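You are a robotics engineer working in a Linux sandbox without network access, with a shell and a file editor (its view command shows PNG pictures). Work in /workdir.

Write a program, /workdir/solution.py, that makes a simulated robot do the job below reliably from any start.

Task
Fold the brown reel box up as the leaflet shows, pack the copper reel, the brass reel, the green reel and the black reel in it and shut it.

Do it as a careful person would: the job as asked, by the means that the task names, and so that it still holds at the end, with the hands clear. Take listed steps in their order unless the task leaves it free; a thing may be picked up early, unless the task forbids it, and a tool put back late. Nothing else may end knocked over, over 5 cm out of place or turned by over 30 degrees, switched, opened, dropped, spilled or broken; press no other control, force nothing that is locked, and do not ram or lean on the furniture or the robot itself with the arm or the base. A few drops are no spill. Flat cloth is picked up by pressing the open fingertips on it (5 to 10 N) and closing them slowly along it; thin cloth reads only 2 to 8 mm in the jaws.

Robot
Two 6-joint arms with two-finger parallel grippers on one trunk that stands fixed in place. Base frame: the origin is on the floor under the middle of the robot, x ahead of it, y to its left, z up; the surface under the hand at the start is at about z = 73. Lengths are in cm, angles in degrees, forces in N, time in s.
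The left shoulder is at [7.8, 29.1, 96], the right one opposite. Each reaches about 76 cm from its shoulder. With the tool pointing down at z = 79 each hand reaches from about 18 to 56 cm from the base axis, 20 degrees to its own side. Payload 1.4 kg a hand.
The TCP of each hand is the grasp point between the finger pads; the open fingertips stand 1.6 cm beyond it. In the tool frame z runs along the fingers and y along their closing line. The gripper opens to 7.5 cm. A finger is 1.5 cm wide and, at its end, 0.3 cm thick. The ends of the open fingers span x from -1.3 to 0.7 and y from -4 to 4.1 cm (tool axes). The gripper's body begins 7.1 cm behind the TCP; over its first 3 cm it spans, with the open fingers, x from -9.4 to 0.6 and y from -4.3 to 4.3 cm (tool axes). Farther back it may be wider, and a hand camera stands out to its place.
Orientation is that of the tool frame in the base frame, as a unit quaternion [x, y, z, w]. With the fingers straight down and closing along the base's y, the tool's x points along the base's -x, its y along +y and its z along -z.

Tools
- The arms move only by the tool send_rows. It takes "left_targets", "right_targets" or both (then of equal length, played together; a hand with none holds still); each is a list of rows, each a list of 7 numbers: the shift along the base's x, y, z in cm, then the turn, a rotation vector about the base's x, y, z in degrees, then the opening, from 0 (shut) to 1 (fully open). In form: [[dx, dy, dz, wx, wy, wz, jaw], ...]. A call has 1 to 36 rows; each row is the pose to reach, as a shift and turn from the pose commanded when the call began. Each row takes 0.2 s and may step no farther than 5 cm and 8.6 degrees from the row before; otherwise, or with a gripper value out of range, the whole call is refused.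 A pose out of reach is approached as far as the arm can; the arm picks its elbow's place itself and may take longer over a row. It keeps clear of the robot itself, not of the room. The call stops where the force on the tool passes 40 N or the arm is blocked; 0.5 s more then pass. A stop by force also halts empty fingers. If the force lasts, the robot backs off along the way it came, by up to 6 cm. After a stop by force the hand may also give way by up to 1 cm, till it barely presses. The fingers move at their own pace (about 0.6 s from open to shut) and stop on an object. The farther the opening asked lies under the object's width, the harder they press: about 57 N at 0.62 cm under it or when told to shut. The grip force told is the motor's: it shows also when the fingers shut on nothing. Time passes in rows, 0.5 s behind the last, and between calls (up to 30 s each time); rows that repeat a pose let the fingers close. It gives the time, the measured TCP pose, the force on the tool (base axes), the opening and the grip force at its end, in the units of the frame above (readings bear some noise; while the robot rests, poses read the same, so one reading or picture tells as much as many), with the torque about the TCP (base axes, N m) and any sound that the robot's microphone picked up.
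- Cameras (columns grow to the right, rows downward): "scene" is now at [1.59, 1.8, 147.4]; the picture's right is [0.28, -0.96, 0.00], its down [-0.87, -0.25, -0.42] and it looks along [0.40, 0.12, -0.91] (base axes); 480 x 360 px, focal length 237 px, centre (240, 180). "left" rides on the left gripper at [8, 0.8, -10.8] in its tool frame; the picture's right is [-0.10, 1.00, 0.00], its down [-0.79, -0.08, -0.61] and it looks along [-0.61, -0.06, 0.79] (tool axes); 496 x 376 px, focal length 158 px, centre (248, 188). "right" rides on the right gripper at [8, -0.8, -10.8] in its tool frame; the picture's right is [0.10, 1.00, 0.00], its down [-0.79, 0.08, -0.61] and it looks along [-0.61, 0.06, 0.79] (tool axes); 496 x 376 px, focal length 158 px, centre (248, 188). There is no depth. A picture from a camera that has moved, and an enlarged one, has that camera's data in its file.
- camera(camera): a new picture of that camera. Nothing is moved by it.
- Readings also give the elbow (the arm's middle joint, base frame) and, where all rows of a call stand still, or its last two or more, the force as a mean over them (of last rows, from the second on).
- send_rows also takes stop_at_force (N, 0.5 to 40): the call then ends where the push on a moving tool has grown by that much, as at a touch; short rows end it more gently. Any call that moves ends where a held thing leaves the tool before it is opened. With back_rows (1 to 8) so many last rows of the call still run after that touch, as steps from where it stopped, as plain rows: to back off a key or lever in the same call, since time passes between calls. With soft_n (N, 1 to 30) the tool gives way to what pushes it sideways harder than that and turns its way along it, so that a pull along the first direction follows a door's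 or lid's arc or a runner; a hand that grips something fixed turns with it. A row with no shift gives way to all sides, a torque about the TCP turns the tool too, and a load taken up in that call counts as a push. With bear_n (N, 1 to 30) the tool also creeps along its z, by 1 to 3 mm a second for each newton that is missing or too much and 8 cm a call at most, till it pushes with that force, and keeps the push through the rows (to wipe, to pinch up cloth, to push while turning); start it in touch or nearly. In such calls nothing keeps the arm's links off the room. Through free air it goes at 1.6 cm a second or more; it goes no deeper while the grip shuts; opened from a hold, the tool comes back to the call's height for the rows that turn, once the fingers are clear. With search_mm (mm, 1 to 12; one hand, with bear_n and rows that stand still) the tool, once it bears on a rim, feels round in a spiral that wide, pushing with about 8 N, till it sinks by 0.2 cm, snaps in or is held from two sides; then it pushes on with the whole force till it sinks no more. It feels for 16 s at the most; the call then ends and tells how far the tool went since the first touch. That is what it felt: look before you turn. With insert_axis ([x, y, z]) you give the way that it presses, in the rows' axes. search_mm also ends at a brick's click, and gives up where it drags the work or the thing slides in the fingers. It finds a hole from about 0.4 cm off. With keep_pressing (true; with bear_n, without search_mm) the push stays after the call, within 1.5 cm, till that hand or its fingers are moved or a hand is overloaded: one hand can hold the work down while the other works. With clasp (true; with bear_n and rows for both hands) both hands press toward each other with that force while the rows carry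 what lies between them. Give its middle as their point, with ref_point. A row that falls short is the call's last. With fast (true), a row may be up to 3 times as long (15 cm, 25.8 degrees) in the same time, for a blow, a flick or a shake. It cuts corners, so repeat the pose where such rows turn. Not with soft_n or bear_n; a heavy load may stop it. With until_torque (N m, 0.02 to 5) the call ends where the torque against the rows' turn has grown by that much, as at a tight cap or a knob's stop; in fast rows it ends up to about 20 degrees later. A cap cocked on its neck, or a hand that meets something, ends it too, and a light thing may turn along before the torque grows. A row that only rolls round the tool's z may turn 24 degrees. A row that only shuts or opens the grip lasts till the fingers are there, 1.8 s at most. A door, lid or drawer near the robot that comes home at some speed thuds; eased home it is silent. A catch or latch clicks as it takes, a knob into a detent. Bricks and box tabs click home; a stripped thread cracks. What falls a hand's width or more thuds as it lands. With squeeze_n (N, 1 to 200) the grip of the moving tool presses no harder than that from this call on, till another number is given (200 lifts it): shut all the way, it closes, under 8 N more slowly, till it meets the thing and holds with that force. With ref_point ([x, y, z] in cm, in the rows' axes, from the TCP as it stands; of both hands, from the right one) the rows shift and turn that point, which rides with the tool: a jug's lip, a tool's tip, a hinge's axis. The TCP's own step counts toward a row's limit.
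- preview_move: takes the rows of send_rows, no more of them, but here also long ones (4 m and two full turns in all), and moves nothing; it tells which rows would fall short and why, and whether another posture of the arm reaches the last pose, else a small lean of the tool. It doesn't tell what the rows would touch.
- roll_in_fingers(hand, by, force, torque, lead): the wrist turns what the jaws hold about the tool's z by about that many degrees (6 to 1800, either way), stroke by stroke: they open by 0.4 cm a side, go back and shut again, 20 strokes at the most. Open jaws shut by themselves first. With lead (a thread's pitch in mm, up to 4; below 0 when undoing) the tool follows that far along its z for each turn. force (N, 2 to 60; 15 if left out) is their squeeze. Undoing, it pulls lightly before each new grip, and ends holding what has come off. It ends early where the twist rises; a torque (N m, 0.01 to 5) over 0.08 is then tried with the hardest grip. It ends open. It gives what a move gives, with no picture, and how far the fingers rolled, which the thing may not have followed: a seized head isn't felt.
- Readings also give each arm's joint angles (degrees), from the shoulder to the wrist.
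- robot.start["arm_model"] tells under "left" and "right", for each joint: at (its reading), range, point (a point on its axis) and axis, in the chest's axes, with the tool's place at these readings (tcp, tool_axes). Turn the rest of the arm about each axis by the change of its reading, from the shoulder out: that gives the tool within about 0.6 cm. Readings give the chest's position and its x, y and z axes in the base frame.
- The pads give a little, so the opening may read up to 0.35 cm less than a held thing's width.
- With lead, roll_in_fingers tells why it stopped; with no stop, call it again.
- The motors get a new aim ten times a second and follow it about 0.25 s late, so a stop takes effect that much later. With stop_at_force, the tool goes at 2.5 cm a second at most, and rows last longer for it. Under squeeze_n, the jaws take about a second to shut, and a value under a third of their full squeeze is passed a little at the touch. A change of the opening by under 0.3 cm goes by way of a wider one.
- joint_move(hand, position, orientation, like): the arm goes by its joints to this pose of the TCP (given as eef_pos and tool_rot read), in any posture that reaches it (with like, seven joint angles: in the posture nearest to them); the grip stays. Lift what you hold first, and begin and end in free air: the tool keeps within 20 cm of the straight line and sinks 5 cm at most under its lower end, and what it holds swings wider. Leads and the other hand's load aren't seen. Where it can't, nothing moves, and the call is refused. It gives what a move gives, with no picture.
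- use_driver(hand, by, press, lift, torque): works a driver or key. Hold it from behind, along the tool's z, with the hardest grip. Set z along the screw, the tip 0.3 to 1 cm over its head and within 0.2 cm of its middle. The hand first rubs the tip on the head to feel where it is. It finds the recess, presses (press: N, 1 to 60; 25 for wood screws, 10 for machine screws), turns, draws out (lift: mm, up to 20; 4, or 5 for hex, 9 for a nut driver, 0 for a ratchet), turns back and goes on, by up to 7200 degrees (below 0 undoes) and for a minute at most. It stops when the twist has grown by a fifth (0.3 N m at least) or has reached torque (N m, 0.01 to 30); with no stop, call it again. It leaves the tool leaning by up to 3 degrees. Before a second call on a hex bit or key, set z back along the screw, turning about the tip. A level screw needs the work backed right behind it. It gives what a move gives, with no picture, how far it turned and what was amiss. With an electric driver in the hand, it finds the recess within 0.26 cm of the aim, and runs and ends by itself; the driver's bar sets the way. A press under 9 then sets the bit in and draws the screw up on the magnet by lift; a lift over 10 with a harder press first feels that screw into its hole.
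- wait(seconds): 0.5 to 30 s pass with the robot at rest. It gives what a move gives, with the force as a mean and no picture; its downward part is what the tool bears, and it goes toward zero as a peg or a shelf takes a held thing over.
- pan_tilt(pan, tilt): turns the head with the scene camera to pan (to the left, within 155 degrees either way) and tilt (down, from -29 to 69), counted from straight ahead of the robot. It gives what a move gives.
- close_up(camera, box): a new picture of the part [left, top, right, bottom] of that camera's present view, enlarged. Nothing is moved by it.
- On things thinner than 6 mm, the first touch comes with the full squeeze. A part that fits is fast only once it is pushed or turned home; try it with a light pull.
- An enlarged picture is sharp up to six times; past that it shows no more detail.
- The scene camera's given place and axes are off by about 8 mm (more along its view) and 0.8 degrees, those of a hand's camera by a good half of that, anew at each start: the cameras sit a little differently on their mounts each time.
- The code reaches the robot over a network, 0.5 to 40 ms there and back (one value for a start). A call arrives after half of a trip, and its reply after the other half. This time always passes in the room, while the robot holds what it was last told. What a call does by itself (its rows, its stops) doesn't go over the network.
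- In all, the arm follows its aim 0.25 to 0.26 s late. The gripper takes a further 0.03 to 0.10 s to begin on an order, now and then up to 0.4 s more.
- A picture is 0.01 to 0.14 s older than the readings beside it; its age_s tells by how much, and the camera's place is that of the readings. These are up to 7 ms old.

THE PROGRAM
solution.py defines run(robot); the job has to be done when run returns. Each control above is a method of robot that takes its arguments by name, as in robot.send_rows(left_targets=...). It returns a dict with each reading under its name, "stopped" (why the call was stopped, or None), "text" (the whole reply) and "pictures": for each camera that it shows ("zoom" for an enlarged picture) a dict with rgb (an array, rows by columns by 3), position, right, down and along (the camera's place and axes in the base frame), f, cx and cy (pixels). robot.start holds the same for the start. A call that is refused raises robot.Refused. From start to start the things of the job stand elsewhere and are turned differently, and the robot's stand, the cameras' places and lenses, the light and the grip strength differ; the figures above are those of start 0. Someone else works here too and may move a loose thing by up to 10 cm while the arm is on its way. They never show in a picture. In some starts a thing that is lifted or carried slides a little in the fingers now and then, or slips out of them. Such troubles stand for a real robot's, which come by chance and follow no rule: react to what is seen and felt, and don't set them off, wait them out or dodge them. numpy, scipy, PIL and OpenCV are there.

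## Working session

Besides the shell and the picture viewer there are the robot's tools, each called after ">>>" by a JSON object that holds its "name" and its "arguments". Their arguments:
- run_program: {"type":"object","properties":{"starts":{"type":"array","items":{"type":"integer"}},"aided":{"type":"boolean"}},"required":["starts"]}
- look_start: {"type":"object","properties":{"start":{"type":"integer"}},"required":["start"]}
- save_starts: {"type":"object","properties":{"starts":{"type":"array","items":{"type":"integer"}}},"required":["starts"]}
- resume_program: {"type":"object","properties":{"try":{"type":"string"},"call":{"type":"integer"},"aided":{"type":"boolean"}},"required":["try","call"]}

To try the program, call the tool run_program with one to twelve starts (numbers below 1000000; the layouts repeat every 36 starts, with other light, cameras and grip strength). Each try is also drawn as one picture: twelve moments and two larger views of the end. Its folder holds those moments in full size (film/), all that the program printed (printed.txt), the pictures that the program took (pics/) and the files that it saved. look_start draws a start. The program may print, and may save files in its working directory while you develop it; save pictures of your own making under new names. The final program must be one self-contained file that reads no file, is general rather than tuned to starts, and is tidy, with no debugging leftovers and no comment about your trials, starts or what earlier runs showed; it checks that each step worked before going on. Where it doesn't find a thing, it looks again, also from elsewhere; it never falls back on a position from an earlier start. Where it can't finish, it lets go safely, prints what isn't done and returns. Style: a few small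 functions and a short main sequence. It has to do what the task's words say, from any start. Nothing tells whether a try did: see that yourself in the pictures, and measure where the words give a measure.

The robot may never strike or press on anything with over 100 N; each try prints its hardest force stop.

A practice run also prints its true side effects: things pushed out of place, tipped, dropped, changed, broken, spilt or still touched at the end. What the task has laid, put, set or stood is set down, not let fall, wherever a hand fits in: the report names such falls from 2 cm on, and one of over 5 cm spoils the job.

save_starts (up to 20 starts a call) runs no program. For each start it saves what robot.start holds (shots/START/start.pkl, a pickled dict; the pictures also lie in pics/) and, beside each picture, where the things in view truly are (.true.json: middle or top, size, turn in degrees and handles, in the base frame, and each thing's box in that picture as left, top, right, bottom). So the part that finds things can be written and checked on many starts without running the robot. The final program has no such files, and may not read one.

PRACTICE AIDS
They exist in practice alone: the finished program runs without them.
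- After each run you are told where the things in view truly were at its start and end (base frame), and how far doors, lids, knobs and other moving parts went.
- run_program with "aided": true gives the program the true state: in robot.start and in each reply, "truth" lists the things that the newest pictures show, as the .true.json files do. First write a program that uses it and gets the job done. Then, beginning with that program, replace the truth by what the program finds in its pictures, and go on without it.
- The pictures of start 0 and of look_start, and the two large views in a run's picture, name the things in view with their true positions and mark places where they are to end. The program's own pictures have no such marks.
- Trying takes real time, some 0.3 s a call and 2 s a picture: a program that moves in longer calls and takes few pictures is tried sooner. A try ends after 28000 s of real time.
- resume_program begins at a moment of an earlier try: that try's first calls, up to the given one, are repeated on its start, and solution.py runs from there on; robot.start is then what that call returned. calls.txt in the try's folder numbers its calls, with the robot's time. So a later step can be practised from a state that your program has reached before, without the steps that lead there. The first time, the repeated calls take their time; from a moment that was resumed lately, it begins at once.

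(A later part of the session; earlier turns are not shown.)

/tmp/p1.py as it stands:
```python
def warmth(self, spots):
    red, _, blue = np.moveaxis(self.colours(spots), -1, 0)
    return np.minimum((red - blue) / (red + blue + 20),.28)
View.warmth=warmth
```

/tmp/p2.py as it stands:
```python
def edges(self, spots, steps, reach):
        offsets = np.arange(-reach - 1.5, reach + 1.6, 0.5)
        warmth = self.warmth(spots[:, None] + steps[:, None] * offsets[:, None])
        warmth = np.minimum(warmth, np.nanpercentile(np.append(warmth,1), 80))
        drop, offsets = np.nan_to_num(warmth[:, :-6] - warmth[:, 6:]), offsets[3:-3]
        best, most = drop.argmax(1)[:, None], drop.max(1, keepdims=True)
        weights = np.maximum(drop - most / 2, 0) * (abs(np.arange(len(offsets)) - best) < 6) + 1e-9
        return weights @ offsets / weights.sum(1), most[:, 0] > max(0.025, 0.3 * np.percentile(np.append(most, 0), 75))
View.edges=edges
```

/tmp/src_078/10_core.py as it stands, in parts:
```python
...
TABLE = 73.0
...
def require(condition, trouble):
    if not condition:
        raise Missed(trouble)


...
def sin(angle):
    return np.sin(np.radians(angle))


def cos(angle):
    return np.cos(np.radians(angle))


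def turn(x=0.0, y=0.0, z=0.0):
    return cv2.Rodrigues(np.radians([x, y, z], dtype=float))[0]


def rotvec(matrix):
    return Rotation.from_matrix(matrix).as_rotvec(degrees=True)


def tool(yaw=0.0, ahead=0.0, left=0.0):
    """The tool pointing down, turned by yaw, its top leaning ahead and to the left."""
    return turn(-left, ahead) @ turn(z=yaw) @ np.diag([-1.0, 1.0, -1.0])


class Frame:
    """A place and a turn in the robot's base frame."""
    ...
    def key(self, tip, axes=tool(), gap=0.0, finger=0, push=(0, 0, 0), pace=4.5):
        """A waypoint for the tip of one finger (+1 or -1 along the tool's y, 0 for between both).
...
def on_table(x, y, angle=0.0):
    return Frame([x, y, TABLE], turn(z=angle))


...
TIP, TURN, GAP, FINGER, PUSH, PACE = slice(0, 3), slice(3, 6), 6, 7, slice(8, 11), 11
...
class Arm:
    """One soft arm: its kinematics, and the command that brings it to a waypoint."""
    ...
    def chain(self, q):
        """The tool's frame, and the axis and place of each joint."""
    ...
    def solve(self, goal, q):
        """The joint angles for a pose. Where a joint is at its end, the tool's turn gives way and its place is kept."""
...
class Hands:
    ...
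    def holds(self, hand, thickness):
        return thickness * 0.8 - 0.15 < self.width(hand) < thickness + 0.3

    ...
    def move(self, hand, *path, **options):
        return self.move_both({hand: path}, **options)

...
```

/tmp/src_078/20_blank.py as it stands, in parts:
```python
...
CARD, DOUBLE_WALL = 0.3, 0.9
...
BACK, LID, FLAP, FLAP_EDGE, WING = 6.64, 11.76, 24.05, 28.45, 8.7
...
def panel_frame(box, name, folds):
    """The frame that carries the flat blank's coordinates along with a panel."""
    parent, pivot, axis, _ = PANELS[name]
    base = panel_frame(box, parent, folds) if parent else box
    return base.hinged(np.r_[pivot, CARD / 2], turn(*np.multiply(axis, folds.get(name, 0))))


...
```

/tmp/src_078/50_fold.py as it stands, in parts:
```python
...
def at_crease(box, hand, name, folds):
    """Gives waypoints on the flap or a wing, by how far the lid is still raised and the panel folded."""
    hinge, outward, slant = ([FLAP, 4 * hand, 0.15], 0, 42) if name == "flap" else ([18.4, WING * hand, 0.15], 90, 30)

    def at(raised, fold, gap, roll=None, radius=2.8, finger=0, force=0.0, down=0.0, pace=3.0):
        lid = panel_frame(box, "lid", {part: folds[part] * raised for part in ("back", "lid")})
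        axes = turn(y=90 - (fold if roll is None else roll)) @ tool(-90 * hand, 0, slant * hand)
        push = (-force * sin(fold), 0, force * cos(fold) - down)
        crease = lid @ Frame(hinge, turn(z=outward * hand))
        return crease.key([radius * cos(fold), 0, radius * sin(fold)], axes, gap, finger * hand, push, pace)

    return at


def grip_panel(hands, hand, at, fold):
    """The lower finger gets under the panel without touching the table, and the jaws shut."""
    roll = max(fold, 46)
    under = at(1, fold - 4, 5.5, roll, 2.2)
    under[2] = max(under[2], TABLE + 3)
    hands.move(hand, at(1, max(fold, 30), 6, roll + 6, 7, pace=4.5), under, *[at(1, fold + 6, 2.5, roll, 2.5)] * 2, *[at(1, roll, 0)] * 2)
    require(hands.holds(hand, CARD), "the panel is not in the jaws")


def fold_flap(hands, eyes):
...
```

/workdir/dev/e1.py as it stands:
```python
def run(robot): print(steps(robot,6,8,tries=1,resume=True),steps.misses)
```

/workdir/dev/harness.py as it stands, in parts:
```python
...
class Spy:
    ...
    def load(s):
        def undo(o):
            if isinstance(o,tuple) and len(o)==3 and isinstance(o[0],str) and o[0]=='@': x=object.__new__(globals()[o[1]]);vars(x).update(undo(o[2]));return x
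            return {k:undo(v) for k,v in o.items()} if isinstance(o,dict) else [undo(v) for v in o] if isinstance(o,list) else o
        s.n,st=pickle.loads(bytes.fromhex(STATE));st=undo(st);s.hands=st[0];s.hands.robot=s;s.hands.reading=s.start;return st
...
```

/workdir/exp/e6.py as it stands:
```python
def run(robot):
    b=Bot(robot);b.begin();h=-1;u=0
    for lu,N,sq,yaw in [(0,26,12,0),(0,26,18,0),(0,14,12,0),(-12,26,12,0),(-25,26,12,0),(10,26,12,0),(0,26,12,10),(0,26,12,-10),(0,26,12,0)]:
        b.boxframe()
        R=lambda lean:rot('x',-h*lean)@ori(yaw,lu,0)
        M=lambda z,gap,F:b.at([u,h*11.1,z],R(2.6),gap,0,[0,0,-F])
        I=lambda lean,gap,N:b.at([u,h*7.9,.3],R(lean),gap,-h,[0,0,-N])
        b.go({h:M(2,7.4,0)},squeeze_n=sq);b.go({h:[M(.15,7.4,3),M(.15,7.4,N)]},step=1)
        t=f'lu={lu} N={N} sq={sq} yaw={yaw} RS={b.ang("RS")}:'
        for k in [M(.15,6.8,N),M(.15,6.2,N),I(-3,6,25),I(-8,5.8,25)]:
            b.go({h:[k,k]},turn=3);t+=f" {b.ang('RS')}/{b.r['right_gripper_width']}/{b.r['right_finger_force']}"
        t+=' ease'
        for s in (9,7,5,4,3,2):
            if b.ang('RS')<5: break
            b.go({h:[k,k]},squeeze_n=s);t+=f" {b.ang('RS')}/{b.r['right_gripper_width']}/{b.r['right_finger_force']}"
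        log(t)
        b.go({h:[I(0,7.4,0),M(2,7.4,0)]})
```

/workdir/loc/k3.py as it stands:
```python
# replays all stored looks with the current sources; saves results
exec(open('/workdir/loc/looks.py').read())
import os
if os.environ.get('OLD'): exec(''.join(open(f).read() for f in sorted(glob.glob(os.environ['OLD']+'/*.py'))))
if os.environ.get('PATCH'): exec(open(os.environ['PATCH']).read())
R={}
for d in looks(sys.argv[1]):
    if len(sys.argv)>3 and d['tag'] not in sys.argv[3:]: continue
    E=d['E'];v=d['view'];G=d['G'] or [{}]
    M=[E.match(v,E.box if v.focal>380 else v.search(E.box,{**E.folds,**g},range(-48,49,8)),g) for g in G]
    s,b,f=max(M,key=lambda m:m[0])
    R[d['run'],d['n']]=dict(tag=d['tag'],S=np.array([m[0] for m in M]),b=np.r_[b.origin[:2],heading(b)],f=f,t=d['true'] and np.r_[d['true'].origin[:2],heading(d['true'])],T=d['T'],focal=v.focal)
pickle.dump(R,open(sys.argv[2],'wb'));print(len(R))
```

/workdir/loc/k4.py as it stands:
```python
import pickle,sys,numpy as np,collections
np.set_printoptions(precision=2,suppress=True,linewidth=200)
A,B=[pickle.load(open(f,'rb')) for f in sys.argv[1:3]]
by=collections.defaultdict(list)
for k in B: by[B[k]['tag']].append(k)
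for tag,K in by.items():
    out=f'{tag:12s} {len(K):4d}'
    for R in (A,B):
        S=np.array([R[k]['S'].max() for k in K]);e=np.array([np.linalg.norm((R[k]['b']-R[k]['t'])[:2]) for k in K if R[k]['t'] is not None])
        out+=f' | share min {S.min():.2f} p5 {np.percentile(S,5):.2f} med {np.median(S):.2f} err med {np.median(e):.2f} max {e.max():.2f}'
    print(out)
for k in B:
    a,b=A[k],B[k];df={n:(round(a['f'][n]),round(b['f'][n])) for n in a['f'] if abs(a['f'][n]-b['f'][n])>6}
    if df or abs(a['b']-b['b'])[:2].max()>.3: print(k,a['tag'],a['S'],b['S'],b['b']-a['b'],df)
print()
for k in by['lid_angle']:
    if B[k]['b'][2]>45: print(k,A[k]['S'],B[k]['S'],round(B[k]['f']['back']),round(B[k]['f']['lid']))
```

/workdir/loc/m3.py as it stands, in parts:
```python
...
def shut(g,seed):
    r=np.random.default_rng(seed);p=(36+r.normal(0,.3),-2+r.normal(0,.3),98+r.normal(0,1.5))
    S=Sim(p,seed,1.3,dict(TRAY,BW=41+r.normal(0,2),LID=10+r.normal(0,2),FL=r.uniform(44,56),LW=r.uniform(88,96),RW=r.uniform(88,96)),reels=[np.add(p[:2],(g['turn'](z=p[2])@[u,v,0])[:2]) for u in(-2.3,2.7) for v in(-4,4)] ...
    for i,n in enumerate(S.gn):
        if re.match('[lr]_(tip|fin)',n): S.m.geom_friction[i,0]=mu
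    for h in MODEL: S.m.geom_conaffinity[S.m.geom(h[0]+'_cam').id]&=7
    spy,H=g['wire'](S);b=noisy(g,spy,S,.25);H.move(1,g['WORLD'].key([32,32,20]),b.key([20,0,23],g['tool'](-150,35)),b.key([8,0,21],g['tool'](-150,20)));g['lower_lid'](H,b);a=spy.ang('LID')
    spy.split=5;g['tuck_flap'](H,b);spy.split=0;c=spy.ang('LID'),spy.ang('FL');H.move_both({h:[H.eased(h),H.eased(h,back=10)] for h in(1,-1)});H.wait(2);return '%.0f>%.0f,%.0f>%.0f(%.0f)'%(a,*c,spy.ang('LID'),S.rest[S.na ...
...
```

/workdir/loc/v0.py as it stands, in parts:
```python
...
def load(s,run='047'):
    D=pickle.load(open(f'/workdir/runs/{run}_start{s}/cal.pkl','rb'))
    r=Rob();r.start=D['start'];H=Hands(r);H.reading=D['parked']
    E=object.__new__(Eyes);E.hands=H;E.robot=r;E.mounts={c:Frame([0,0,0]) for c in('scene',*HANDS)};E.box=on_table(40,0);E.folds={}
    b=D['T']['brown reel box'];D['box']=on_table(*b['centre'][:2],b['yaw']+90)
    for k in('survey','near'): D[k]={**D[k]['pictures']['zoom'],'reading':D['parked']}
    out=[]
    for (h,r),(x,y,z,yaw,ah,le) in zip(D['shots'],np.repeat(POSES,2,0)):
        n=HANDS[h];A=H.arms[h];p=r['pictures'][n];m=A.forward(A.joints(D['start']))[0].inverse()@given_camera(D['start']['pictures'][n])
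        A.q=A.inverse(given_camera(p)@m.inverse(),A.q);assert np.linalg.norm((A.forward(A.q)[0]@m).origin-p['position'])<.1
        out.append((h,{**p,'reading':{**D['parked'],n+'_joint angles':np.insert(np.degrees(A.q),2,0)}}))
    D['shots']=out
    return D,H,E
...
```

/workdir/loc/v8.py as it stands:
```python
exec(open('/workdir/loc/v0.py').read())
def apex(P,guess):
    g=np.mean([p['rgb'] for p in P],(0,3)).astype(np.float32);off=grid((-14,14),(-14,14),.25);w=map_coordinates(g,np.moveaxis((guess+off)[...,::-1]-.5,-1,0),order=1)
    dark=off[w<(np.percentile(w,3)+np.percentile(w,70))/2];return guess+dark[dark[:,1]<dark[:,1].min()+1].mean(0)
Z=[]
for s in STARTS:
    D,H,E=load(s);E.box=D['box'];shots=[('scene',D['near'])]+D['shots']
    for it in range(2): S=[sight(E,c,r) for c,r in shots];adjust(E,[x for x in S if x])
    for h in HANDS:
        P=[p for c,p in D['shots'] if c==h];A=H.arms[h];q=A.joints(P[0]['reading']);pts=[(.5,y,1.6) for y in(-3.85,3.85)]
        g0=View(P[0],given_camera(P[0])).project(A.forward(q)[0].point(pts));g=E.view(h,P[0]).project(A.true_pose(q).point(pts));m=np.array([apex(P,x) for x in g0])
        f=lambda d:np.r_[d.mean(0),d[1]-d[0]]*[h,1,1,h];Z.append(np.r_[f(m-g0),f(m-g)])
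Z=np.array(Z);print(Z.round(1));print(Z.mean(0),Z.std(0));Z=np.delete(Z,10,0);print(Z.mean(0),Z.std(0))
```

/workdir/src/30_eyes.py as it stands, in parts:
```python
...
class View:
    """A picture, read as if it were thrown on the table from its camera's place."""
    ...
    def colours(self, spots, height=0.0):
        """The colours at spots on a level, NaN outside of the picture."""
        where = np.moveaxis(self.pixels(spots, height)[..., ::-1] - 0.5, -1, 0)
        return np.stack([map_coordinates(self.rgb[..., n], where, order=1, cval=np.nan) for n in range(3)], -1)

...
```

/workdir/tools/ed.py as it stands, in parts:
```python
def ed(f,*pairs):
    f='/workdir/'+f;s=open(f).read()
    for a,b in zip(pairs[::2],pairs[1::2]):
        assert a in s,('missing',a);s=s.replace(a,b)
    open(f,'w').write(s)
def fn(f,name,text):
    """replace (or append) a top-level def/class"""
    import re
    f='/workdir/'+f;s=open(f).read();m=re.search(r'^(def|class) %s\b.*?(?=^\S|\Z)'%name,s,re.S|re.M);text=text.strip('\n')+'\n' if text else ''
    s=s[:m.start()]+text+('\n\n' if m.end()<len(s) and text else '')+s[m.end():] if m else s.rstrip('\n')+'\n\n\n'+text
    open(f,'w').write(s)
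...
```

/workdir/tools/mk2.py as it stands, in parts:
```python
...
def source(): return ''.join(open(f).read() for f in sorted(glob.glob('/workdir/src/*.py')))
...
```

View /workdir/pics/m.png

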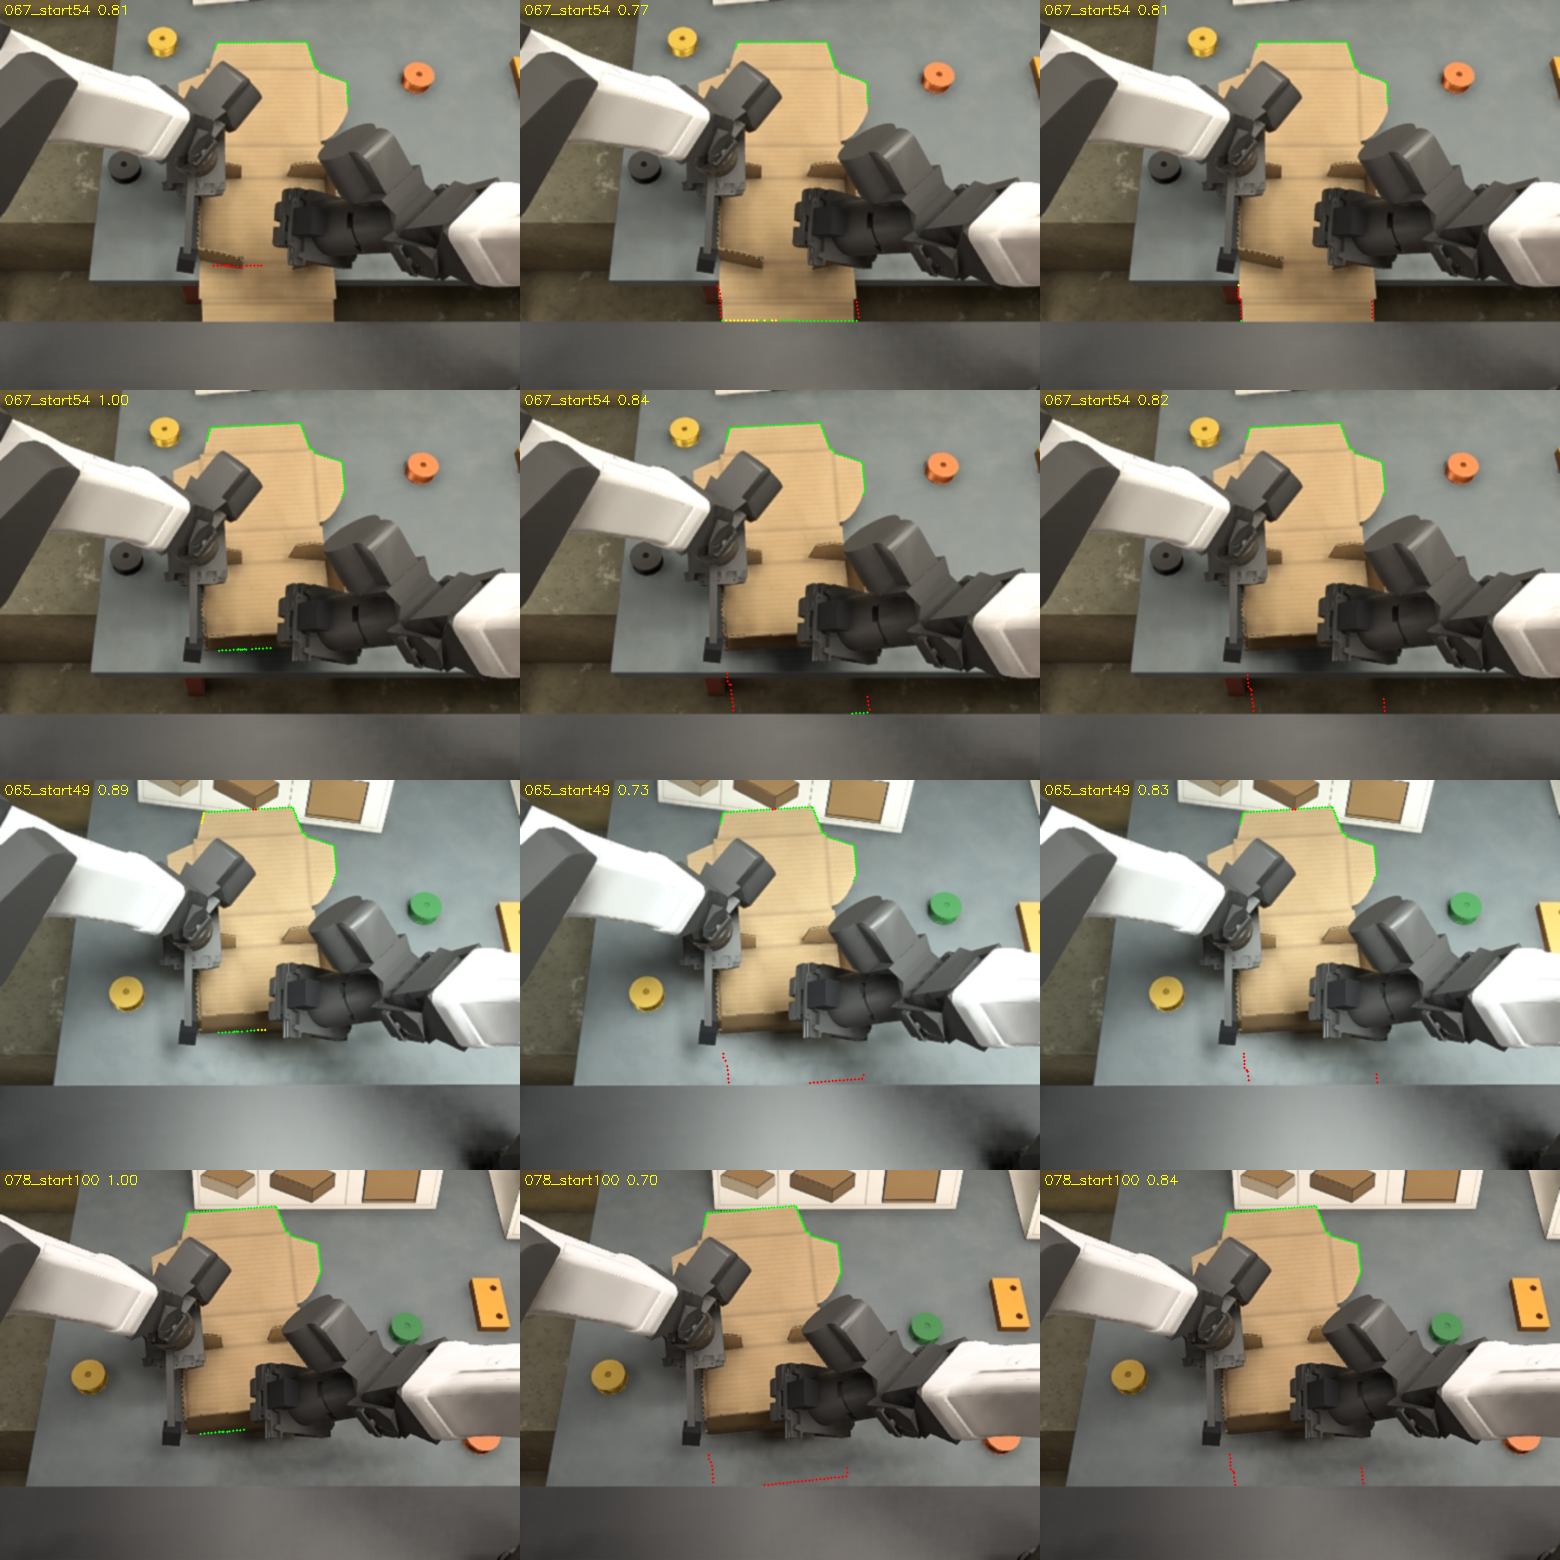

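```bash
cd /workdir && export OMP_NUM_THREADS=1 OPENBLAS_NUM_THREADS=1; sed -i '/deep gaps look warmer/d' src/30_eyes.py; for i in 1:70 2:130; do cat > /tmp/p${i%:*}.py <<E
def warmth(self, spots):
    red, _, blue = np.moveaxis(self.colours(spots), -1, 0)
    return (red - blue) / (red + blue + ${i#*:})
View.warmth=warmth
E
done; cp /tmp/p2.pkl /tmp/clip.pkl
PATCH=/tmp/p1.py python3 loc/k3.py '0[67][5738]_*' /tmp/p1.pkl & PATCH=/tmp/p2.py python3 loc/k3.py '0[67][5738]_*' /tmp/p2.pkl; wait; python3 loc/k4.py /tmp/p1.pkl /tmp/p2.pkl | grep -v "lid_angle.*'back'"; cat > loc/k6.py <<'E'
import pickle,numpy as np,sys
np.set_printoptions(precision=2,suppress=True,linewidth=200)
A,B=[pickle.load(open(f,'rb')) for f in sys.argv[1:3]]
for tag in ('fold_front','raise_back','fold_wing','fold_side'):
  print(tag)
  for k,b in B.items():
    S=b['S']
    if b['tag']==tag and len(S)>1:
        val=lambda f:np.round({'fold_front':(f['floor'],f['front']),'raise_back':(f['back'],),'fold_wing':(f['wing',1],f['wing',-1]),'fold_side':(f['side',1],f['side',-1])}[tag])
        if any(S[0]-S[1:].max()<(.08 if tag=='fold_front' else -.01) for S in (S,A[k]['S'])): print(' ',k,A[k]['S'],val(A[k]['f']),S,val(b['f']))
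N={'back':'back wall',('side',1):'left side',('side',-1):'right side',('wing',1):'left lid wing',('wing',-1):'right lid wing'}
for tag,ns in (('raise_back',['back']),('fold_side',[('side',1),('side',-1)]),('fold_wing',[('wing',1),('wing',-1)]),('hold_front',['back'])):
  for n in ns:
    out=f'{tag} {n}'
    for R in A,B:
        e=np.array([r['f'][n]-t for r in R.values() if r['tag']==tag for t in [r['T'].get('brown reel box '+N[n],{}).get('now',0)] if t>(30 if n!='back' else 1)]);out+=f' | n {len(e)} mean {e.mean():.1f} sd {e.std():.1f} min {e.min():.0f} max {e.max():.0f}'
    print(out)
E
python3 loc/k6.py /tmp/p1.pkl /tmp/p2.pkl;  python3 loc/k6.py /tmp/old.pkl /tmp/clip.pkl | tail -6
```

```text
1259
1259
hold_front    211 | share min 0.43 p5 0.80 med 0.96 err med 0.12 max 2.84 | share min 0.43 p5 0.82 med 0.97 err med 0.12 max 2.81
raise_back     59 | share min 0.77 p5 0.88 med 0.95 err med 0.15 max 0.49 | share min 0.79 p5 0.87 med 0.96 err med 0.14 max 0.47
fold_wing      56 | share min 0.72 p5 0.85 med 0.99 err med 0.13 max 0.26 | share min 0.72 p5 0.85 med 0.99 err med 0.13 max 0.25
measure        28 | share min 0.94 p5 0.95 med 0.97 err med 0.16 max 0.27 | share min 0.94 p5 0.95 med 0.97 err med 0.16 max 0.27
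place_box     241 | share min 0.86 p5 0.90 med 1.00 err med 0.16 max 0.27 | share min 0.88 p5 0.91 med 1.00 err med 0.17 max 0.27
fold_side     166 | share min 0.84 p5 0.88 med 1.00 err med 0.16 max 0.27 | share min 0.85 p5 0.89 med 1.00 err med 0.17 max 0.27
fold_ears     112 | share min 0.79 p5 0.85 med 0.99 err med 0.17 max 0.30 | share min 0.80 p5 0.87 med 1.00 err med 0.17 max 0.26
fold_front     58 | share min 0.81 p5 0.91 med 1.00 err med 0.93 max 2.26 | share min 0.81 p5 0.91 med 1.00 err med 0.90 max 2.23
lock_front     32 | share min 0.78 p5 0.80 med 0.92 err med 0.08 max 0.14 | share min 0.82 p5 0.83 med 0.93 err med 0.09 max 0.15
pack_reel     214 | share min 0.82 p5 0.86 med 0.98 err med 0.12 max 0.19 | share min 0.82 p5 0.87 med 0.98 err med 0.11 max 0.20
lid_angle      54 | share min 0.81 p5 0.83 med 0.97 err med 0.11 max 0.19 | share min 0.81 p5 0.85 med 0.98 err med 0.11 max 0.19
shut_lid       26 | share min 0.90 p5 0.91 med 0.96 err med 0.10 max 0.18 | share min 0.90 p5 0.91 med 0.96 err med 0.10 max 0.18
prepare         2 | share min 0.82 p5 0.82 med 0.86 err med 0.08 max 0.11 | share min 0.83 p5 0.83 med 0.87 err med 0.08 max 0.12
('073_start95', 160) hold_front [0.9] [0.74] [ 1.31 -0.03  0.15] {'flap': (53, 66)}
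('073_start99', 114) fold_side [0.98 0.98 0.72] [1.   0.98 0.73] [ 0.   -0.01  0.02] {('ear', -1, 1): (12, -14)}

('065_start39', 250) [0.46 0.53 0.77 0.98] [0.46 0.53 0.76 1.  ] 87 92
('065_start43', 259) [0.21 0.7  0.89 0.99] [0.21 0.73 0.76 0.99] 86 92
('065_start44', 254) [0.34 0.39 0.6  0.82] [0.34 0.38 0.6  0.81] 87 92
('065_start46', 242) [0.33 0.38 0.6  0.81] [0.33 0.38 0.6  0.81] 88 92
('065_start47', 237) [0.39 0.45 0.66 0.89] [0.41 0.48 0.69 0.92] 88 92
('067_start50', 255) [0.43 0.48 0.89 0.94] [0.45 0.51 0.77 0.96] 88 92
('067_start51', 268) [0.41 0.47 0.82 0.91] [0.42 0.48 0.88 0.94] 88 92
('067_start53', 238) [0.41 0.47 0.86 0.91] [0.43 0.49 0.74 0.94] 88 92
('067_start54', 281) [0.36 0.39 0.81 0.82] [0.41 0.44 0.55 0.91] 88 92
('067_start55', 254) [0.45 0.52 0.73 1.  ] [0.45 0.52 0.73 0.99] 88 92
('067_start57', 254) [0.43 0.49 0.66 0.94] [0.45 0.51 0.7  0.98] 87 92
('067_start74', 291) [0.48 0.52 0.79 1.  ] [0.47 0.52 0.79 1.  ] 87 92
('073_start85', 237) [0.19 0.6  0.78 0.99] [0.19 0.76 0.72 1.  ] 86 92
('073_start92', 280) [0.19 0.47 0.84 0.99] [0.2  0.74 0.84 1.  ] 86 92
('073_start94', 244) [0.4  0.46 0.86 0.91] [0.42 0.49 0.74 0.94] 88 92
('073_start95', 253) [0.44 0.51 0.76 0.97] [0.44 0.51 0.76 0.97] 88 92
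('073_start96', 256) [0.43 0.49 0.82 0.94] [0.43 0.5  0.6  0.96] 87 92
('073_start97', 255) [0.41 0.47 0.69 0.93] [0.43 0.49 0.71 0.96] 88 92
('073_start98', 247) [0.46 0.51 0.79 0.99] [0.46 0.52 0.71 1.  ] 88 92
('073_start99', 261) [0.44 0.51 0.79 0.96] [0.45 0.51 0.79 0.99] 88 92
('078_start100', 258) [0.45 0.52 0.77 0.99] [0.45 0.52 0.76 0.99] 87 92
('078_start102', 258) [0.41 0.48 0.85 0.92] [0.42 0.49 0.9  0.96] 88 92
('078_start103', 240) [0.19 0.87 0.87 0.99] [0.19 0.87 0.87 0.99] 87 92
('078_start103', 247) [0.7  0.42 0.81 0.86] [0.7  0.46 0.65 0.92] 88 92
('078_start103', 259) [0.84 0.41 0.53 0.84] [0.93 0.46 0.57 0.93] 87 92
('078_start104', 239) [0.41 0.48 0.8  0.92] [0.43 0.51 0.75 0.96] 88 92
('078_start105', 264) [0.42 0.48 0.7  0.94] [0.44 0.5  0.72 0.96] 88 92
('078_start107', 253) [0.38 0.44 0.59 0.86] [0.38 0.44 0.81 0.89] 87 92
fold_front
  ('067_start54', 129) [0.9  0.94 0.93] [ 0. 25.] [0.81 0.94 0.93] [ 0. 23.]
  ('067_start54', 140) [1.  1.  0.9] [39.  3.] [1.  1.  0.9] [39.  4.]
raise_back
fold_wing
  ('073_start98', 150) [0.85 0.99 0.82] [95.  0.] [1.   1.   0.82] [94.  0.]
fold_side
  ('073_start96', 109) [0.91 0.93 0.68] [81. 88.] [0.93 0.93 0.69] [81. 89.]
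raise_back back | n 30 mean 14.7 sd 11.8 min 2 max 31 | n 30 mean 14.7 sd 12.0 min 2 max 31
fold_side ('side', 1) | n 59 mean 0.4 sd 0.6 min -1 max 1 | n 59 mean 0.6 sd 0.5 min -0 max 2
fold_side ('side', -1) | n 22 mean 2.0 sd 0.4 min 1 max 3 | n 22 mean 1.7 sd 0.4 min 1 max 3
fold_wing ('wing', 1) | n 28 mean -57.0 sd 29.8 min -76 max 1 | n 28 mean -57.0 sd 29.8 min -76 max 1
fold_wing ('wing', -1) | n 14 mean -70.7 sd 11.0 min -82 max -32 | n 14 mean -70.9 sd 11.1 min -82 max -32
hold_front back | n 110 mean -1.9 sd 6.3 min -19 max 14 | n 110 mean -2.0 sd 6.3 min -19 max 14
raise_back back | n 30 mean 14.7 sd 11.6 min 3 max 31 | n 30 mean 15.0 sd 11.9 min 3 max 32
fold_side ('side', 1) | n 59 mean 0.1 sd 0.6 min -1 max 1 | n 59 mean -0.1 sd 0.6 min -1 max 1
fold_side ('side', -1) | n 22 mean 2.4 sd 0.4 min 2 max 3 | n 22 mean 0.7 sd 0.3 min 0 max 1
fold_wing ('wing', 1) | n 28 mean -57.1 sd 29.8 min -76 max 1 | n 28 mean -57.1 sd 29.8 min -76 max 1
fold_wing ('wing', -1) | n 14 mean -70.7 sd 11.1 min -82 max -32 | n 14 mean -70.4 sd 10.8 min -82 max -33
hold_front back | n 110 mean -1.9 sd 6.2 min -19 max 14 | n 110 mean -1.6 sd 6.2 min -19 max 15
```

```bash
cd /workdir && export OMP_NUM_THREADS=1 OPENBLAS_NUM_THREADS=1; cat loc/v7.py; ls runs/*/cal.pkl | wc -l; grep -n "warmth" src/*.py
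```

```text
exec(open('/workdir/loc/v0.py').read())
OUT=[]
for s in STARTS:
    D,H,E=load(s)
    E.box=E.view('scene',D['survey']).search(E.box,{},range(0,360,8))
    shots=[('scene',D['near'])]+D['shots']
    for it in range(2): S=[sight(E,c,r) for c,r in shots];adjust(E,[x for x in S if x])
    res=np.array([np.r_[a.origin-b.origin,rotvec(a.axes@b.axes.T)] for c,r,rel,w in filter(None,S) for a,b in[(E.box@rel,E.place(c,r))]])
    print(s,''.join('x' if x else '.' for x in S),'err',pose(E.box)-pose(D['box']),'res',res.std(0),'mounts',*[E.mounts[c].origin for c in E.mounts])
    for c,p,rel,w in filter(None,S):
        v=E.view(c,p);b=v.camera@rel.inverse();so=box_solids(b,{});mix,n=v.rim(so);sp=mix@v.shadow(np.vstack(so));sc=np.linalg.norm(v.pixels(sp+.1*n)-v.pixels(sp),axis=1)*10
        e,f=v.edges(sp,n/sc[:,None],4);OUT.append((s,c,b.local(mix@np.vstack(so))[f],e[f],sc[f]))
    if s==0:
        old={};exec(''.join(open(f).read() for f in sorted(glob.glob('/tmp/src_046/10*.py'))),old);O={-1:np.radians([.11,.07,-.79,.38,2.38,2.38]),1:np.radians([-.88,-.05,-.86,1.11,-.38,-1.])}
        for h in HANDS:
            A=H.arms[h];B=old['Arm'](HANDS[h],D['start']);B.offsets=O[h];l=[]
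            for (x,y,z),yaw,ah,le in[((32,11,0),0,0,3),((32,8,0),0,0,-20),((30,3,0),0,0,25),((27,2,2),-90,0,28),((39,6,3),-150,0,0),((50,8,4),-90,-10,42),((45,9,3),0,0,54)]:
                q=A.inverse(Frame(WORLD.point([x,y*h,z+1.6]),tool(yaw*h,ah,le*h)),A.home);l.append(E.box.local(A.true_pose(q).point([0,0,1.6]))-D['box'].local(B.true_pose(q).point([0,0,1.6])))
            print(*l)
pickle.dump(OUT,open('/tmp/O.pkl','wb'))
for nm,sel in(('scene',lambda c:c=='scene'),('hand',lambda c:c!='scene')):
    P,e,sc=[np.concatenate([o[i] for o in OUT if sel(o[1])]) for i in(2,3,4)];u,v=P[:,0],abs(P[:,1])
    print(nm,{k:'%.2f'%np.median((e/sc)[m&(sc>5)]) for k,m in dict(side=(v>14.2),ear=(abs(v-14)<.01),earend=(abs(u)>12.24)&(abs(u)<12.26),front=u<-17.29,inner=(u<-13)&(u>-17),wing=(abs(v-12.97)<.01),wback=(u>13)&(u<17),wfront=(u>22)&(u<23.4),flapside=(u>24.5)&(u<28),flap=u>28.4).items()})
9
src/30_eyes.py:56:    def warmth(self, spots):
src/30_eyes.py:62:        inside = np.isfinite(self.warmth(spots))
src/30_eyes.py:88:        warmth = self.warmth(spots[:, None] + steps[:, None] * offsets[:, None])
src/30_eyes.py:89:        drop, offsets = np.nan_to_num(warmth[:, :-6] - warmth[:, 6:]), offsets[3:-3]
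src/30_eyes.py:112:        warmth = self.warmth(spots)
src/30_eyes.py:113:        card = np.where(self.shows(spots), np.clip((warmth - np.nanpercentile(warmth, 20)) / 0.08 - 1, -1, 1), 0)
```

```bash
cd /workdir && export OMP_NUM_THREADS=1 OPENBLAS_NUM_THREADS=1; sed -i 's/A.q=A.inverse(given_camera(p)@m.inverse(),A.q)/lim=A.limits;A.limits=lim+[[-.4],[.4]];A.q=A.solve(given_camera(p)@m.inverse(),A.q);A.limits=lim/' loc/v0.py; OLD=/tmp/src_078 python3 loc/v8.py /tmp/a.npy > /tmp/a.txt & python3 loc/v8.py /tmp/b.npy; wait; cat /tmp/a.txt; python3 -c "
import numpy as np;print((np.load('/tmp/a.npy')-np.load('/tmp/b.npy')).round(2).T)"
```

```text
0 xxxxxxxxxxx err [-0.13 -0.01 -0.15] res [0.12 0.07 0.1  0.17 0.14 0.2 ]
2 xxxxx.xxxxx err [-0.25  0.11  0.22] res [0.08 0.12 0.07 0.28 0.11 0.32]
4 xxxxxxxxxxx err [-0.09 -0.01  0.39] res [0.08 0.12 0.11 0.26 0.13 0.23]
12 xxxxxx.xxxx err [ 0.12 -0.18  0.51] res [0.13 0.1  0.15 0.24 0.17 0.21]
15 xxxxxx.xxxx err [-0.26 -0.03 -0.19] res [0.08 0.12 0.05 0.24 0.15 0.18]
16 xxxxxxxxxxx err [-0.12  0.13  0.28] res [0.04 0.07 0.09 0.19 0.13 0.15]
18 xxxxxxxxxxx err [-0.09  0.08 -0.2 ] res [0.12 0.07 0.09 0.13 0.21 0.26]
20 xxxxx.xxxxx err [-0.13  0.15 -0.32] res [0.19 0.08 0.06 0.14 0.14 0.26]
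0 xxxxxxxxxxx err [-0.15 -0.01 -0.19] res [0.14 0.08 0.12 0.2  0.14 0.24]
2 xxxxx.xxxxx err [-0.29  0.13  0.12] res [0.09 0.12 0.07 0.31 0.13 0.34]
4 xxxxxxxxxxx err [-0.09 -0.01  0.34] res [0.08 0.12 0.11 0.24 0.14 0.24]
12 xxxxxx.xxxx err [ 0.13 -0.18  0.47] res [0.13 0.11 0.17 0.31 0.19 0.23]
15 xxxxxx.xxxx err [-0.25 -0.06 -0.26] res [0.09 0.11 0.06 0.24 0.13 0.22]
16 x.xxx.xxxxx err [-0.09  0.16  0.13] res [0.06 0.08 0.08 0.12 0.11 0.16]
18 xxxxxxxxxxx err [-0.1   0.1  -0.25] res [0.13 0.08 0.09 0.13 0.23 0.29]
20 xxxxx.xxxxx err [-0.13  0.16 -0.4 ] res [0.22 0.09 0.06 0.15 0.14 0.29]
[[ 0.02  0.03 -0.02  0.01  0.01  0.02 -0.02 -0.01 -0.01  0.03  0.03  0.01
  -0.    0.02 -0.03  0.01]
 [-0.03  0.02 -0.04  0.   -0.01  0.02  0.04 -0.04  0.01  0.04 -0.06 -0.01
  -0.04 -0.03 -0.04 -0.01]
 [-0.    0.01  0.   -0.01 -0.    0.02 -0.03 -0.01  0.   -0.   -0.02  0.
   0.01  0.01  0.02 -0.01]]
```

```bash
cd /workdir && for r in 075 076 077; do echo == $r; cut -c1-170 runs/${r}_*/log.txt | grep -v "^   see" | tail -n +5 | head -24; done; cat dev/e6.py; grep -h -B1 -A1 "grip_panel" runs/073_start95/log.txt runs/067_start74/log.txt | cut -c1-170 | head -8
```

```text
== 075
#131 grip_panel t=270 LID=0 |l e-0.7,0.0,-0.2 F3 w5.46 
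   tip in lid frame [1.45 4.31 0.17] 40.7 0.4 -0.3 [ 21.65  69.22  27.24  67.81  50.4  -61.81] [-0.02  0.02 -0.05 -5.56 -0.75  2.61]
#133 grip_panel t=271 |l e0.8,-0.6,1.9 F1 w2.50 
   tip in lid frame [4.28 3.66 1.22] 40.7 0.4 -0.3 [ 21.67  68.65  27.24  68.15  50.42 -61.67] [-0.02  0.02 -0.05 -5.56 -0.75  2.61]
#135 grip_panel t=272 |l e0.3,-0.3,0.4 F1 w0.01 
   tip in lid frame [2.39 3.92 2.24] 40.7 0.3 -0.3 [ 22.3   60.56  40.79  62.54  50.57 -61.07] [-0.02  0.02 -0.05 -5.56 -0.75  2.61]
!!! MISSED raise the back wall and fold the flap x
== 076
#131 grip_panel t=269 |l e-0.6,0.1,-1.2 F4 w6.06 
   q [ 22.12  62.01  29.69  67.3   52.64 -62.18] meas [ 22.4  62.7  29.2  73.5  53.7 -64.6] err [-0.02  0.22  0.78 -5.27 -0.63  2.61] cmd-meas [ 0.46 -0.2   0.56] [ 1.  1
#132 grip_panel t=271 |l e-0.1,-0.3,-0.5 F2 w5.47 
   q [ 21.65  69.22  27.24  67.81  50.4  -61.8 ] meas [ 21.9  69.7  26.3  72.9  50.8 -64.5] err [-0.02  0.23  0.76 -5.35 -0.62  2.61] cmd-meas [-0.14  0.18  0.02] [-0.18 
#133 grip_panel t=272 box(31.5,-2.3,0.1;0/1) BW=43 LID=2 FL=9 |l e0.2,-0.4,0.5 F2 w2.41/2 
   q [ 21.67  68.65  27.24  68.15  50.42 -61.67] meas [ 21.8  67.2  28.4  71.5  50.3 -64.1] err [-0.02  0.23  0.76 -5.34 -0.62  2.61] cmd-meas [-0.24  0.28  0.16] [-0.13 
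#134 grip_panel t=273 BW=44 LID=5 FL=38 |l e0.7,-0.9,2.2 F4 w0.22/54 
   q [ 22.29  60.54  40.82  62.52  50.57 -61.06] meas [ 22.5  57.8  41.3  64.9  49.9 -63.1] err [-0.02  0.22  0.77 -5.34 -0.62  2.61] cmd-meas [-0.86  0.43 -1.46] [ 1.   
!!! MISSED raise the back wall and fold the flap x
== 077
#131 grip_panel t=270 |l e-0.5,0.0,-0.7 F5 w5.50 
   qcmd [ 21.6   69.25  27.24  72.86  50.3  -64.36]
       269.6 meas [ 21.8  70.1  25.6  74.6  51.  -64.4] cmd-meas [ 0.31 -0.03  0.2 ]
       270.6 meas [ 21.9  70.2  25.6  73.9  51.  -64.4] cmd-meas [0.05 0.06 0.18]
       271.6 meas [ 21.9  70.2  26.   73.9  51.  -64.4] cmd-meas [0.2  0.02 0.41]
       272.6 meas [ 21.9  70.2  26.   73.9  51.  -64.4] cmd-meas [0.2  0.01 0.42]
       273.6 meas [ 21.9  70.2  26.1  73.9  51.  -64.4] cmd-meas [0.2  0.01 0.42]
       274.7 meas [ 21.9  70.2  26.1  73.9  51.  -64.4] cmd-meas [0.21 0.01 0.42]
#132 grip_panel t=277 BW=42 LID=3 FL=11 |l e-1.0,0.0,-0.7 F4 w2.53/2 
   qcmd [ 21.64  67.56  27.24  73.2   50.35 -64.1 ]
       276.6 meas [ 21.9  71.4  21.8  78.2  50.6 -63.9] cmd-meas [ 0.88 -0.18  1.13]
       277.6 meas [ 21.9  68.9  25.9  74.4  50.3 -63.9] cmd-meas [0.35 0.12 0.63]
       278.6 meas [ 21.9  68.9  25.9  74.5  50.3 -63.9] cmd-meas [0.36 0.11 0.61]
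       279.6 meas [ 21.9  68.9  25.9  74.5  50.3 -63.9] cmd-meas [0.38 0.11 0.6 ]
       280.6 meas [ 21.9  68.9  25.8  74.6  50.3 -63.9] cmd-meas [0.39 0.1  0.59]
       281.6 meas [ 21.9  68.9  25.8  74.6  50.3 -63.9] cmd-meas [0.4  0.1  0.58]
#133 grip_panel t=284 box(31.3,-2.3,0.1;0/0) BW=46 LID=5 FL=35 |l e0.9,-1.0,2.7 F2 w0.21/56 
   qcmd [ 22.67  59.53  40.59  67.48  50.77 -63.29]
       283.5 meas [ 22.5  57.3  41.2  64.6  49.8 -63.1] cmd-meas [-1.03  0.6  -2.  ]
       284.5 meas [ 22.3  57.3  41.6  64.5  49.1 -63.1] cmd-meas [-0.97  0.45 -1.86]
       285.6 meas [ 22.4  58.3  42.9  68.9  49.3 -63.1] cmd-meas [ 1.21 -0.37 -0.11]
       286.6 meas [ 22.4  58.4  42.5  69.3  49.5 -63.1] cmd-meas [ 1.22 -0.38 -0.18]
       287.6 meas [ 22.5  58.4  42.4  69.3  49.5 -63.1] cmd-meas [ 1.22 -0.36 -0.19]
       288.6 meas [ 22.5  58.4  42.4  69.3  49.5 -63.1] cmd-meas [ 1.22 -0.35 -0.19]
def run(robot):
    global grip_panel
    def grip_panel(hands,hand,at,fold):
        s=hands.robot;roll=46;A=hands.arms[hand]
        under = at(1, fold - 4, 5.5, roll, 2.2)
        for keys in ([at(1, max(fold, 30), 6, roll + 6, 7, pace=4.5), under],[at(1, fold + 6, 2.5, roll, 2.5)] * 2,[at(1, roll, 0)] * 2):
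            hands.move(hand,*keys)
            log('   qcmd',np.degrees(A.solve(A.command,A.q)))
            for i in range(6):
                r=hands.reading;log('      ',r['time_s'],'meas',np.degrees(A.joints(r)),'cmd-meas',A.command.origin-r['left_eef_pos']);hands.note(s.robot.wait(seconds=.5))
        raise Missed('x')
    Hands.retreat=lambda s:None
    steps(robot,7,8,tries=1,resume=True)
   see raise_back [0.94 0.94] at 31.5,-2.3,-0.4 BW=44/nan
#130 grip_panel t=270 |l e0.3,-0.3,1.0 F5 w0.00 
!!! MISSED raise the back wall and fold the flap the panel is not in the jaws
--
   see raise_back [0.87 0.87] at 30.5,-2.1,1.1 BW=47/nan
#146 grip_panel t=306 |l F4 w0.20/48 
#147 fold_flap t=308 |l F2 w0.19/48 
--
```

```bash
cd /workdir && cat > loc/f1.py <<'E'
import sys,pickle;sys.path.insert(0,'/workdir/tools');import mk2
exec(mk2.source());np.set_printoptions(precision=0,suppress=True,linewidth=200)
st=pickle.load(open('/workdir/shots/0/start.pkl','rb'));A=Arm('left',st);print(np.degrees(A.limits))
def at(box,raised,fold,gap,roll,radius,slant,v):
    lid=panel_frame(box,'lid',{'back':41*raised});axes=turn(y=90-roll)@tool(-90,0,slant)
    return (lid@Frame([FLAP,v,.15])).key([radius*cos(fold),0,radius*sin(fold)],axes,gap)
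for x,y,roll,slant,v in [(31.3,-2.3,46,42,4),(31.3,-4.5,46,42,4),(31.3,4,46,42,4),(31.3,4,40,42,4),(31.3,4,36,42,4),(31.3,-4.5,38,42,4),(31.3,-4.5,38,48,4),(31.3,4,38,48,4),(30.3,4,46,42,4),(30.3,-4.5,40,45,4)]:
    box=on_table(x,y);q=A.home;out=[]
    for k in [at(box,1,30,6,roll+6,7,slant,v),at(box,1,-4,5.5,roll,2.2,slant,v),at(box,1,roll,0,roll,2.8,slant,v),at(box,.7,70,0,70,2.8,slant,v),at(box,.4,102,0,102,2.8,slant,v)]:
        ax=tool(*k[TURN]);q=A.solve(Frame(k[TIP]-ax@[-.15,0,1.6]-A.shift,ax),q);out.append(f'{np.degrees(q)[1:4]}{np.linalg.norm(rotvec(A.chain(q)[0].axes@ax.T)):.0f}')
    print(x,y,roll,slant,v,*out)
E
python3 loc/f1.py
```

```text
[[-148.  -88.   25.  -88.    2. -118.]
 [ 173.  118.  175.   88.  178.  118.]]
31.3 -2.3 46 42 4 [49. 52. 57.]0 [56. 52. 56.]0 [50. 59. 54.]0 [45. 77. 31.]0 [ 40. 103.  -7.]0
31.3 -4.5 46 42 4 [52. 48. 57.]0 [58. 48. 56.]0 [52. 55. 54.]0 [47. 74. 31.]0 [ 42. 100.  -6.]0
31.3 4 46 42 4 [45. 60. 59.]0 [51. 60. 58.]0 [46. 66. 57.]0 [41. 83. 34.]0 [ 36. 109.  -6.]0
31.3 4 40 42 4 [53. 45. 72.]0 [60. 44. 72.]0 [55. 51. 70.]0 [41. 83. 34.]0 [ 36. 109.  -6.]0
31.3 4 36 42 4 [62. 28. 84.]0 [69. 27. 83.]0 [63. 36. 81.]0 [41. 83. 34.]0 [ 36. 109.  -6.]0
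31.3 -4.5 38 42 4 [63. 27. 72.]2 [69. 27. 70.]2 [67. 27. 74.]1 [47. 74. 31.]0 [ 42. 100.  -6.]0
31.3 -4.5 38 48 4 [60. 35. 67.]0 [67. 34. 66.]0 [61. 42. 63.]0 [46. 79. 25.]0 [ 43. 102. -11.]0
31.3 4 38 48 4 [53. 47. 71.]0 [60. 46. 70.]0 [55. 52. 69.]0 [41. 86. 30.]0 [ 38. 110.  -9.]0
30.3 4 46 42 4 [42. 65. 57.]0 [49. 65. 56.]0 [44. 70. 55.]0 [39. 87. 32.]0 [ 35. 112.  -7.]0
30.3 -4.5 40 45 4 [55. 44. 62.]0 [61. 43. 61.]0 [56. 50. 59.]0 [44. 80. 26.]0 [ 41. 104. -10.]0
```

```bash
cd /workdir && sed -i 's/^def at(box/A.calibrate([0,0,0,-5.6,-.75,2.6],np.zeros(3))\ndef at(box/; s/^for x,y,roll,slant,v in .*/for x,y,roll,slant,v in [(31.4,-2.3,46,42,4),(31.4,-4.5,46,42,4),(31.4,-4.5,46,48,4),(31.4,-4.5,48,48,4),(31.4,-4.5,50,48,4),(31.4,-4.5,50,45,4),(30.4,-4.5,46,48,4),(31.4,-4.5,46,52,4),(31.4,4,50,48,4)]:/' loc/f1.py; python3 loc/f1.py
```

```text
[[-148.  -88.   25.  -88.    2. -118.]
 [ 173.  118.  175.   88.  178.  118.]]
31.4 -2.3 46 42 4 [60. 33. 66.]0 [67. 30. 66.]0 [59. 43. 62.]0 [51. 67. 36.]0 [45. 95. -3.]0
31.4 -4.5 46 42 4 [63. 27. 66.]1 [69. 27. 65.]1 [63. 37. 63.]0 [53. 63. 36.]0 [47. 92. -2.]0
31.4 -4.5 46 48 4 [58. 40. 57.]0 [65. 39. 56.]0 [58. 49. 53.]0 [52. 68. 29.]0 [47. 94. -7.]0
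31.4 -4.5 48 48 4 [55. 46. 52.]0 [61. 45. 51.]0 [55. 54. 48.]0 [52. 68. 29.]0 [47. 94. -7.]0
31.4 -4.5 50 48 4 [52. 51. 48.]0 [59. 51. 47.]0 [52. 59. 44.]0 [52. 68. 29.]0 [47. 94. -7.]0
31.4 -4.5 50 45 4 [54. 47. 52.]0 [60. 46. 51.]0 [54. 55. 48.]0 [52. 66. 33.]0 [47. 93. -5.]0
30.4 -4.5 46 48 4 [54. 48. 53.]0 [60. 47. 52.]0 [54. 55. 49.]0 [49. 73. 27.]0 [46. 97. -9.]0
31.4 -4.5 46 52 4 [55. 47. 50.]0 [62. 46. 50.]0 [55. 55. 47.]0 [51. 72. 25.]0 [ 48.  95. -11.]0
31.4 4 50 48 4 [46. 61. 52.]0 [53. 60. 51.]0 [47. 67. 50.]0 [47. 76. 34.]0 [ 42. 102.  -5.]0
```

```bash
cd /workdir && cat > /tmp/e.py <<'E'
from ed import *
ed('src/50_fold.py',"0.15], 0, 42) if name","0.15], 0, 47) if name")
fn('src/50_fold.py','grip_panel','''def grip_panel(hands, hand, at, fold):
    """The lower finger gets under the panel without touching the table, and the jaws shut."""
    roll = max(fold, 48)
    under = at(1, fold - 4, 5.5, roll, 2.2, pace=2)
    under[2] = max(under[2], TABLE + 3)
    hands.move(hand, at(1, max(fold, 30), 6, roll + 4, 7, pace=4.5), under, *[at(1, fold + 6, 2.5, roll, 2.5)] * 2,
               *[at(1, roll, 0, pace=1.2)] * 2)
    require(hands.holds(hand, CARD), "the panel is not in the jaws")
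''')
E
PYTHONPATH=tools python3 /tmp/e.py; echo 'def run(robot): print(steps(robot,7,10,tries=1,resume=True),steps.misses)' > dev/e1.py; python3 tools/mk2.py e1 073_start95 7
```

```text
resume at call 123
```

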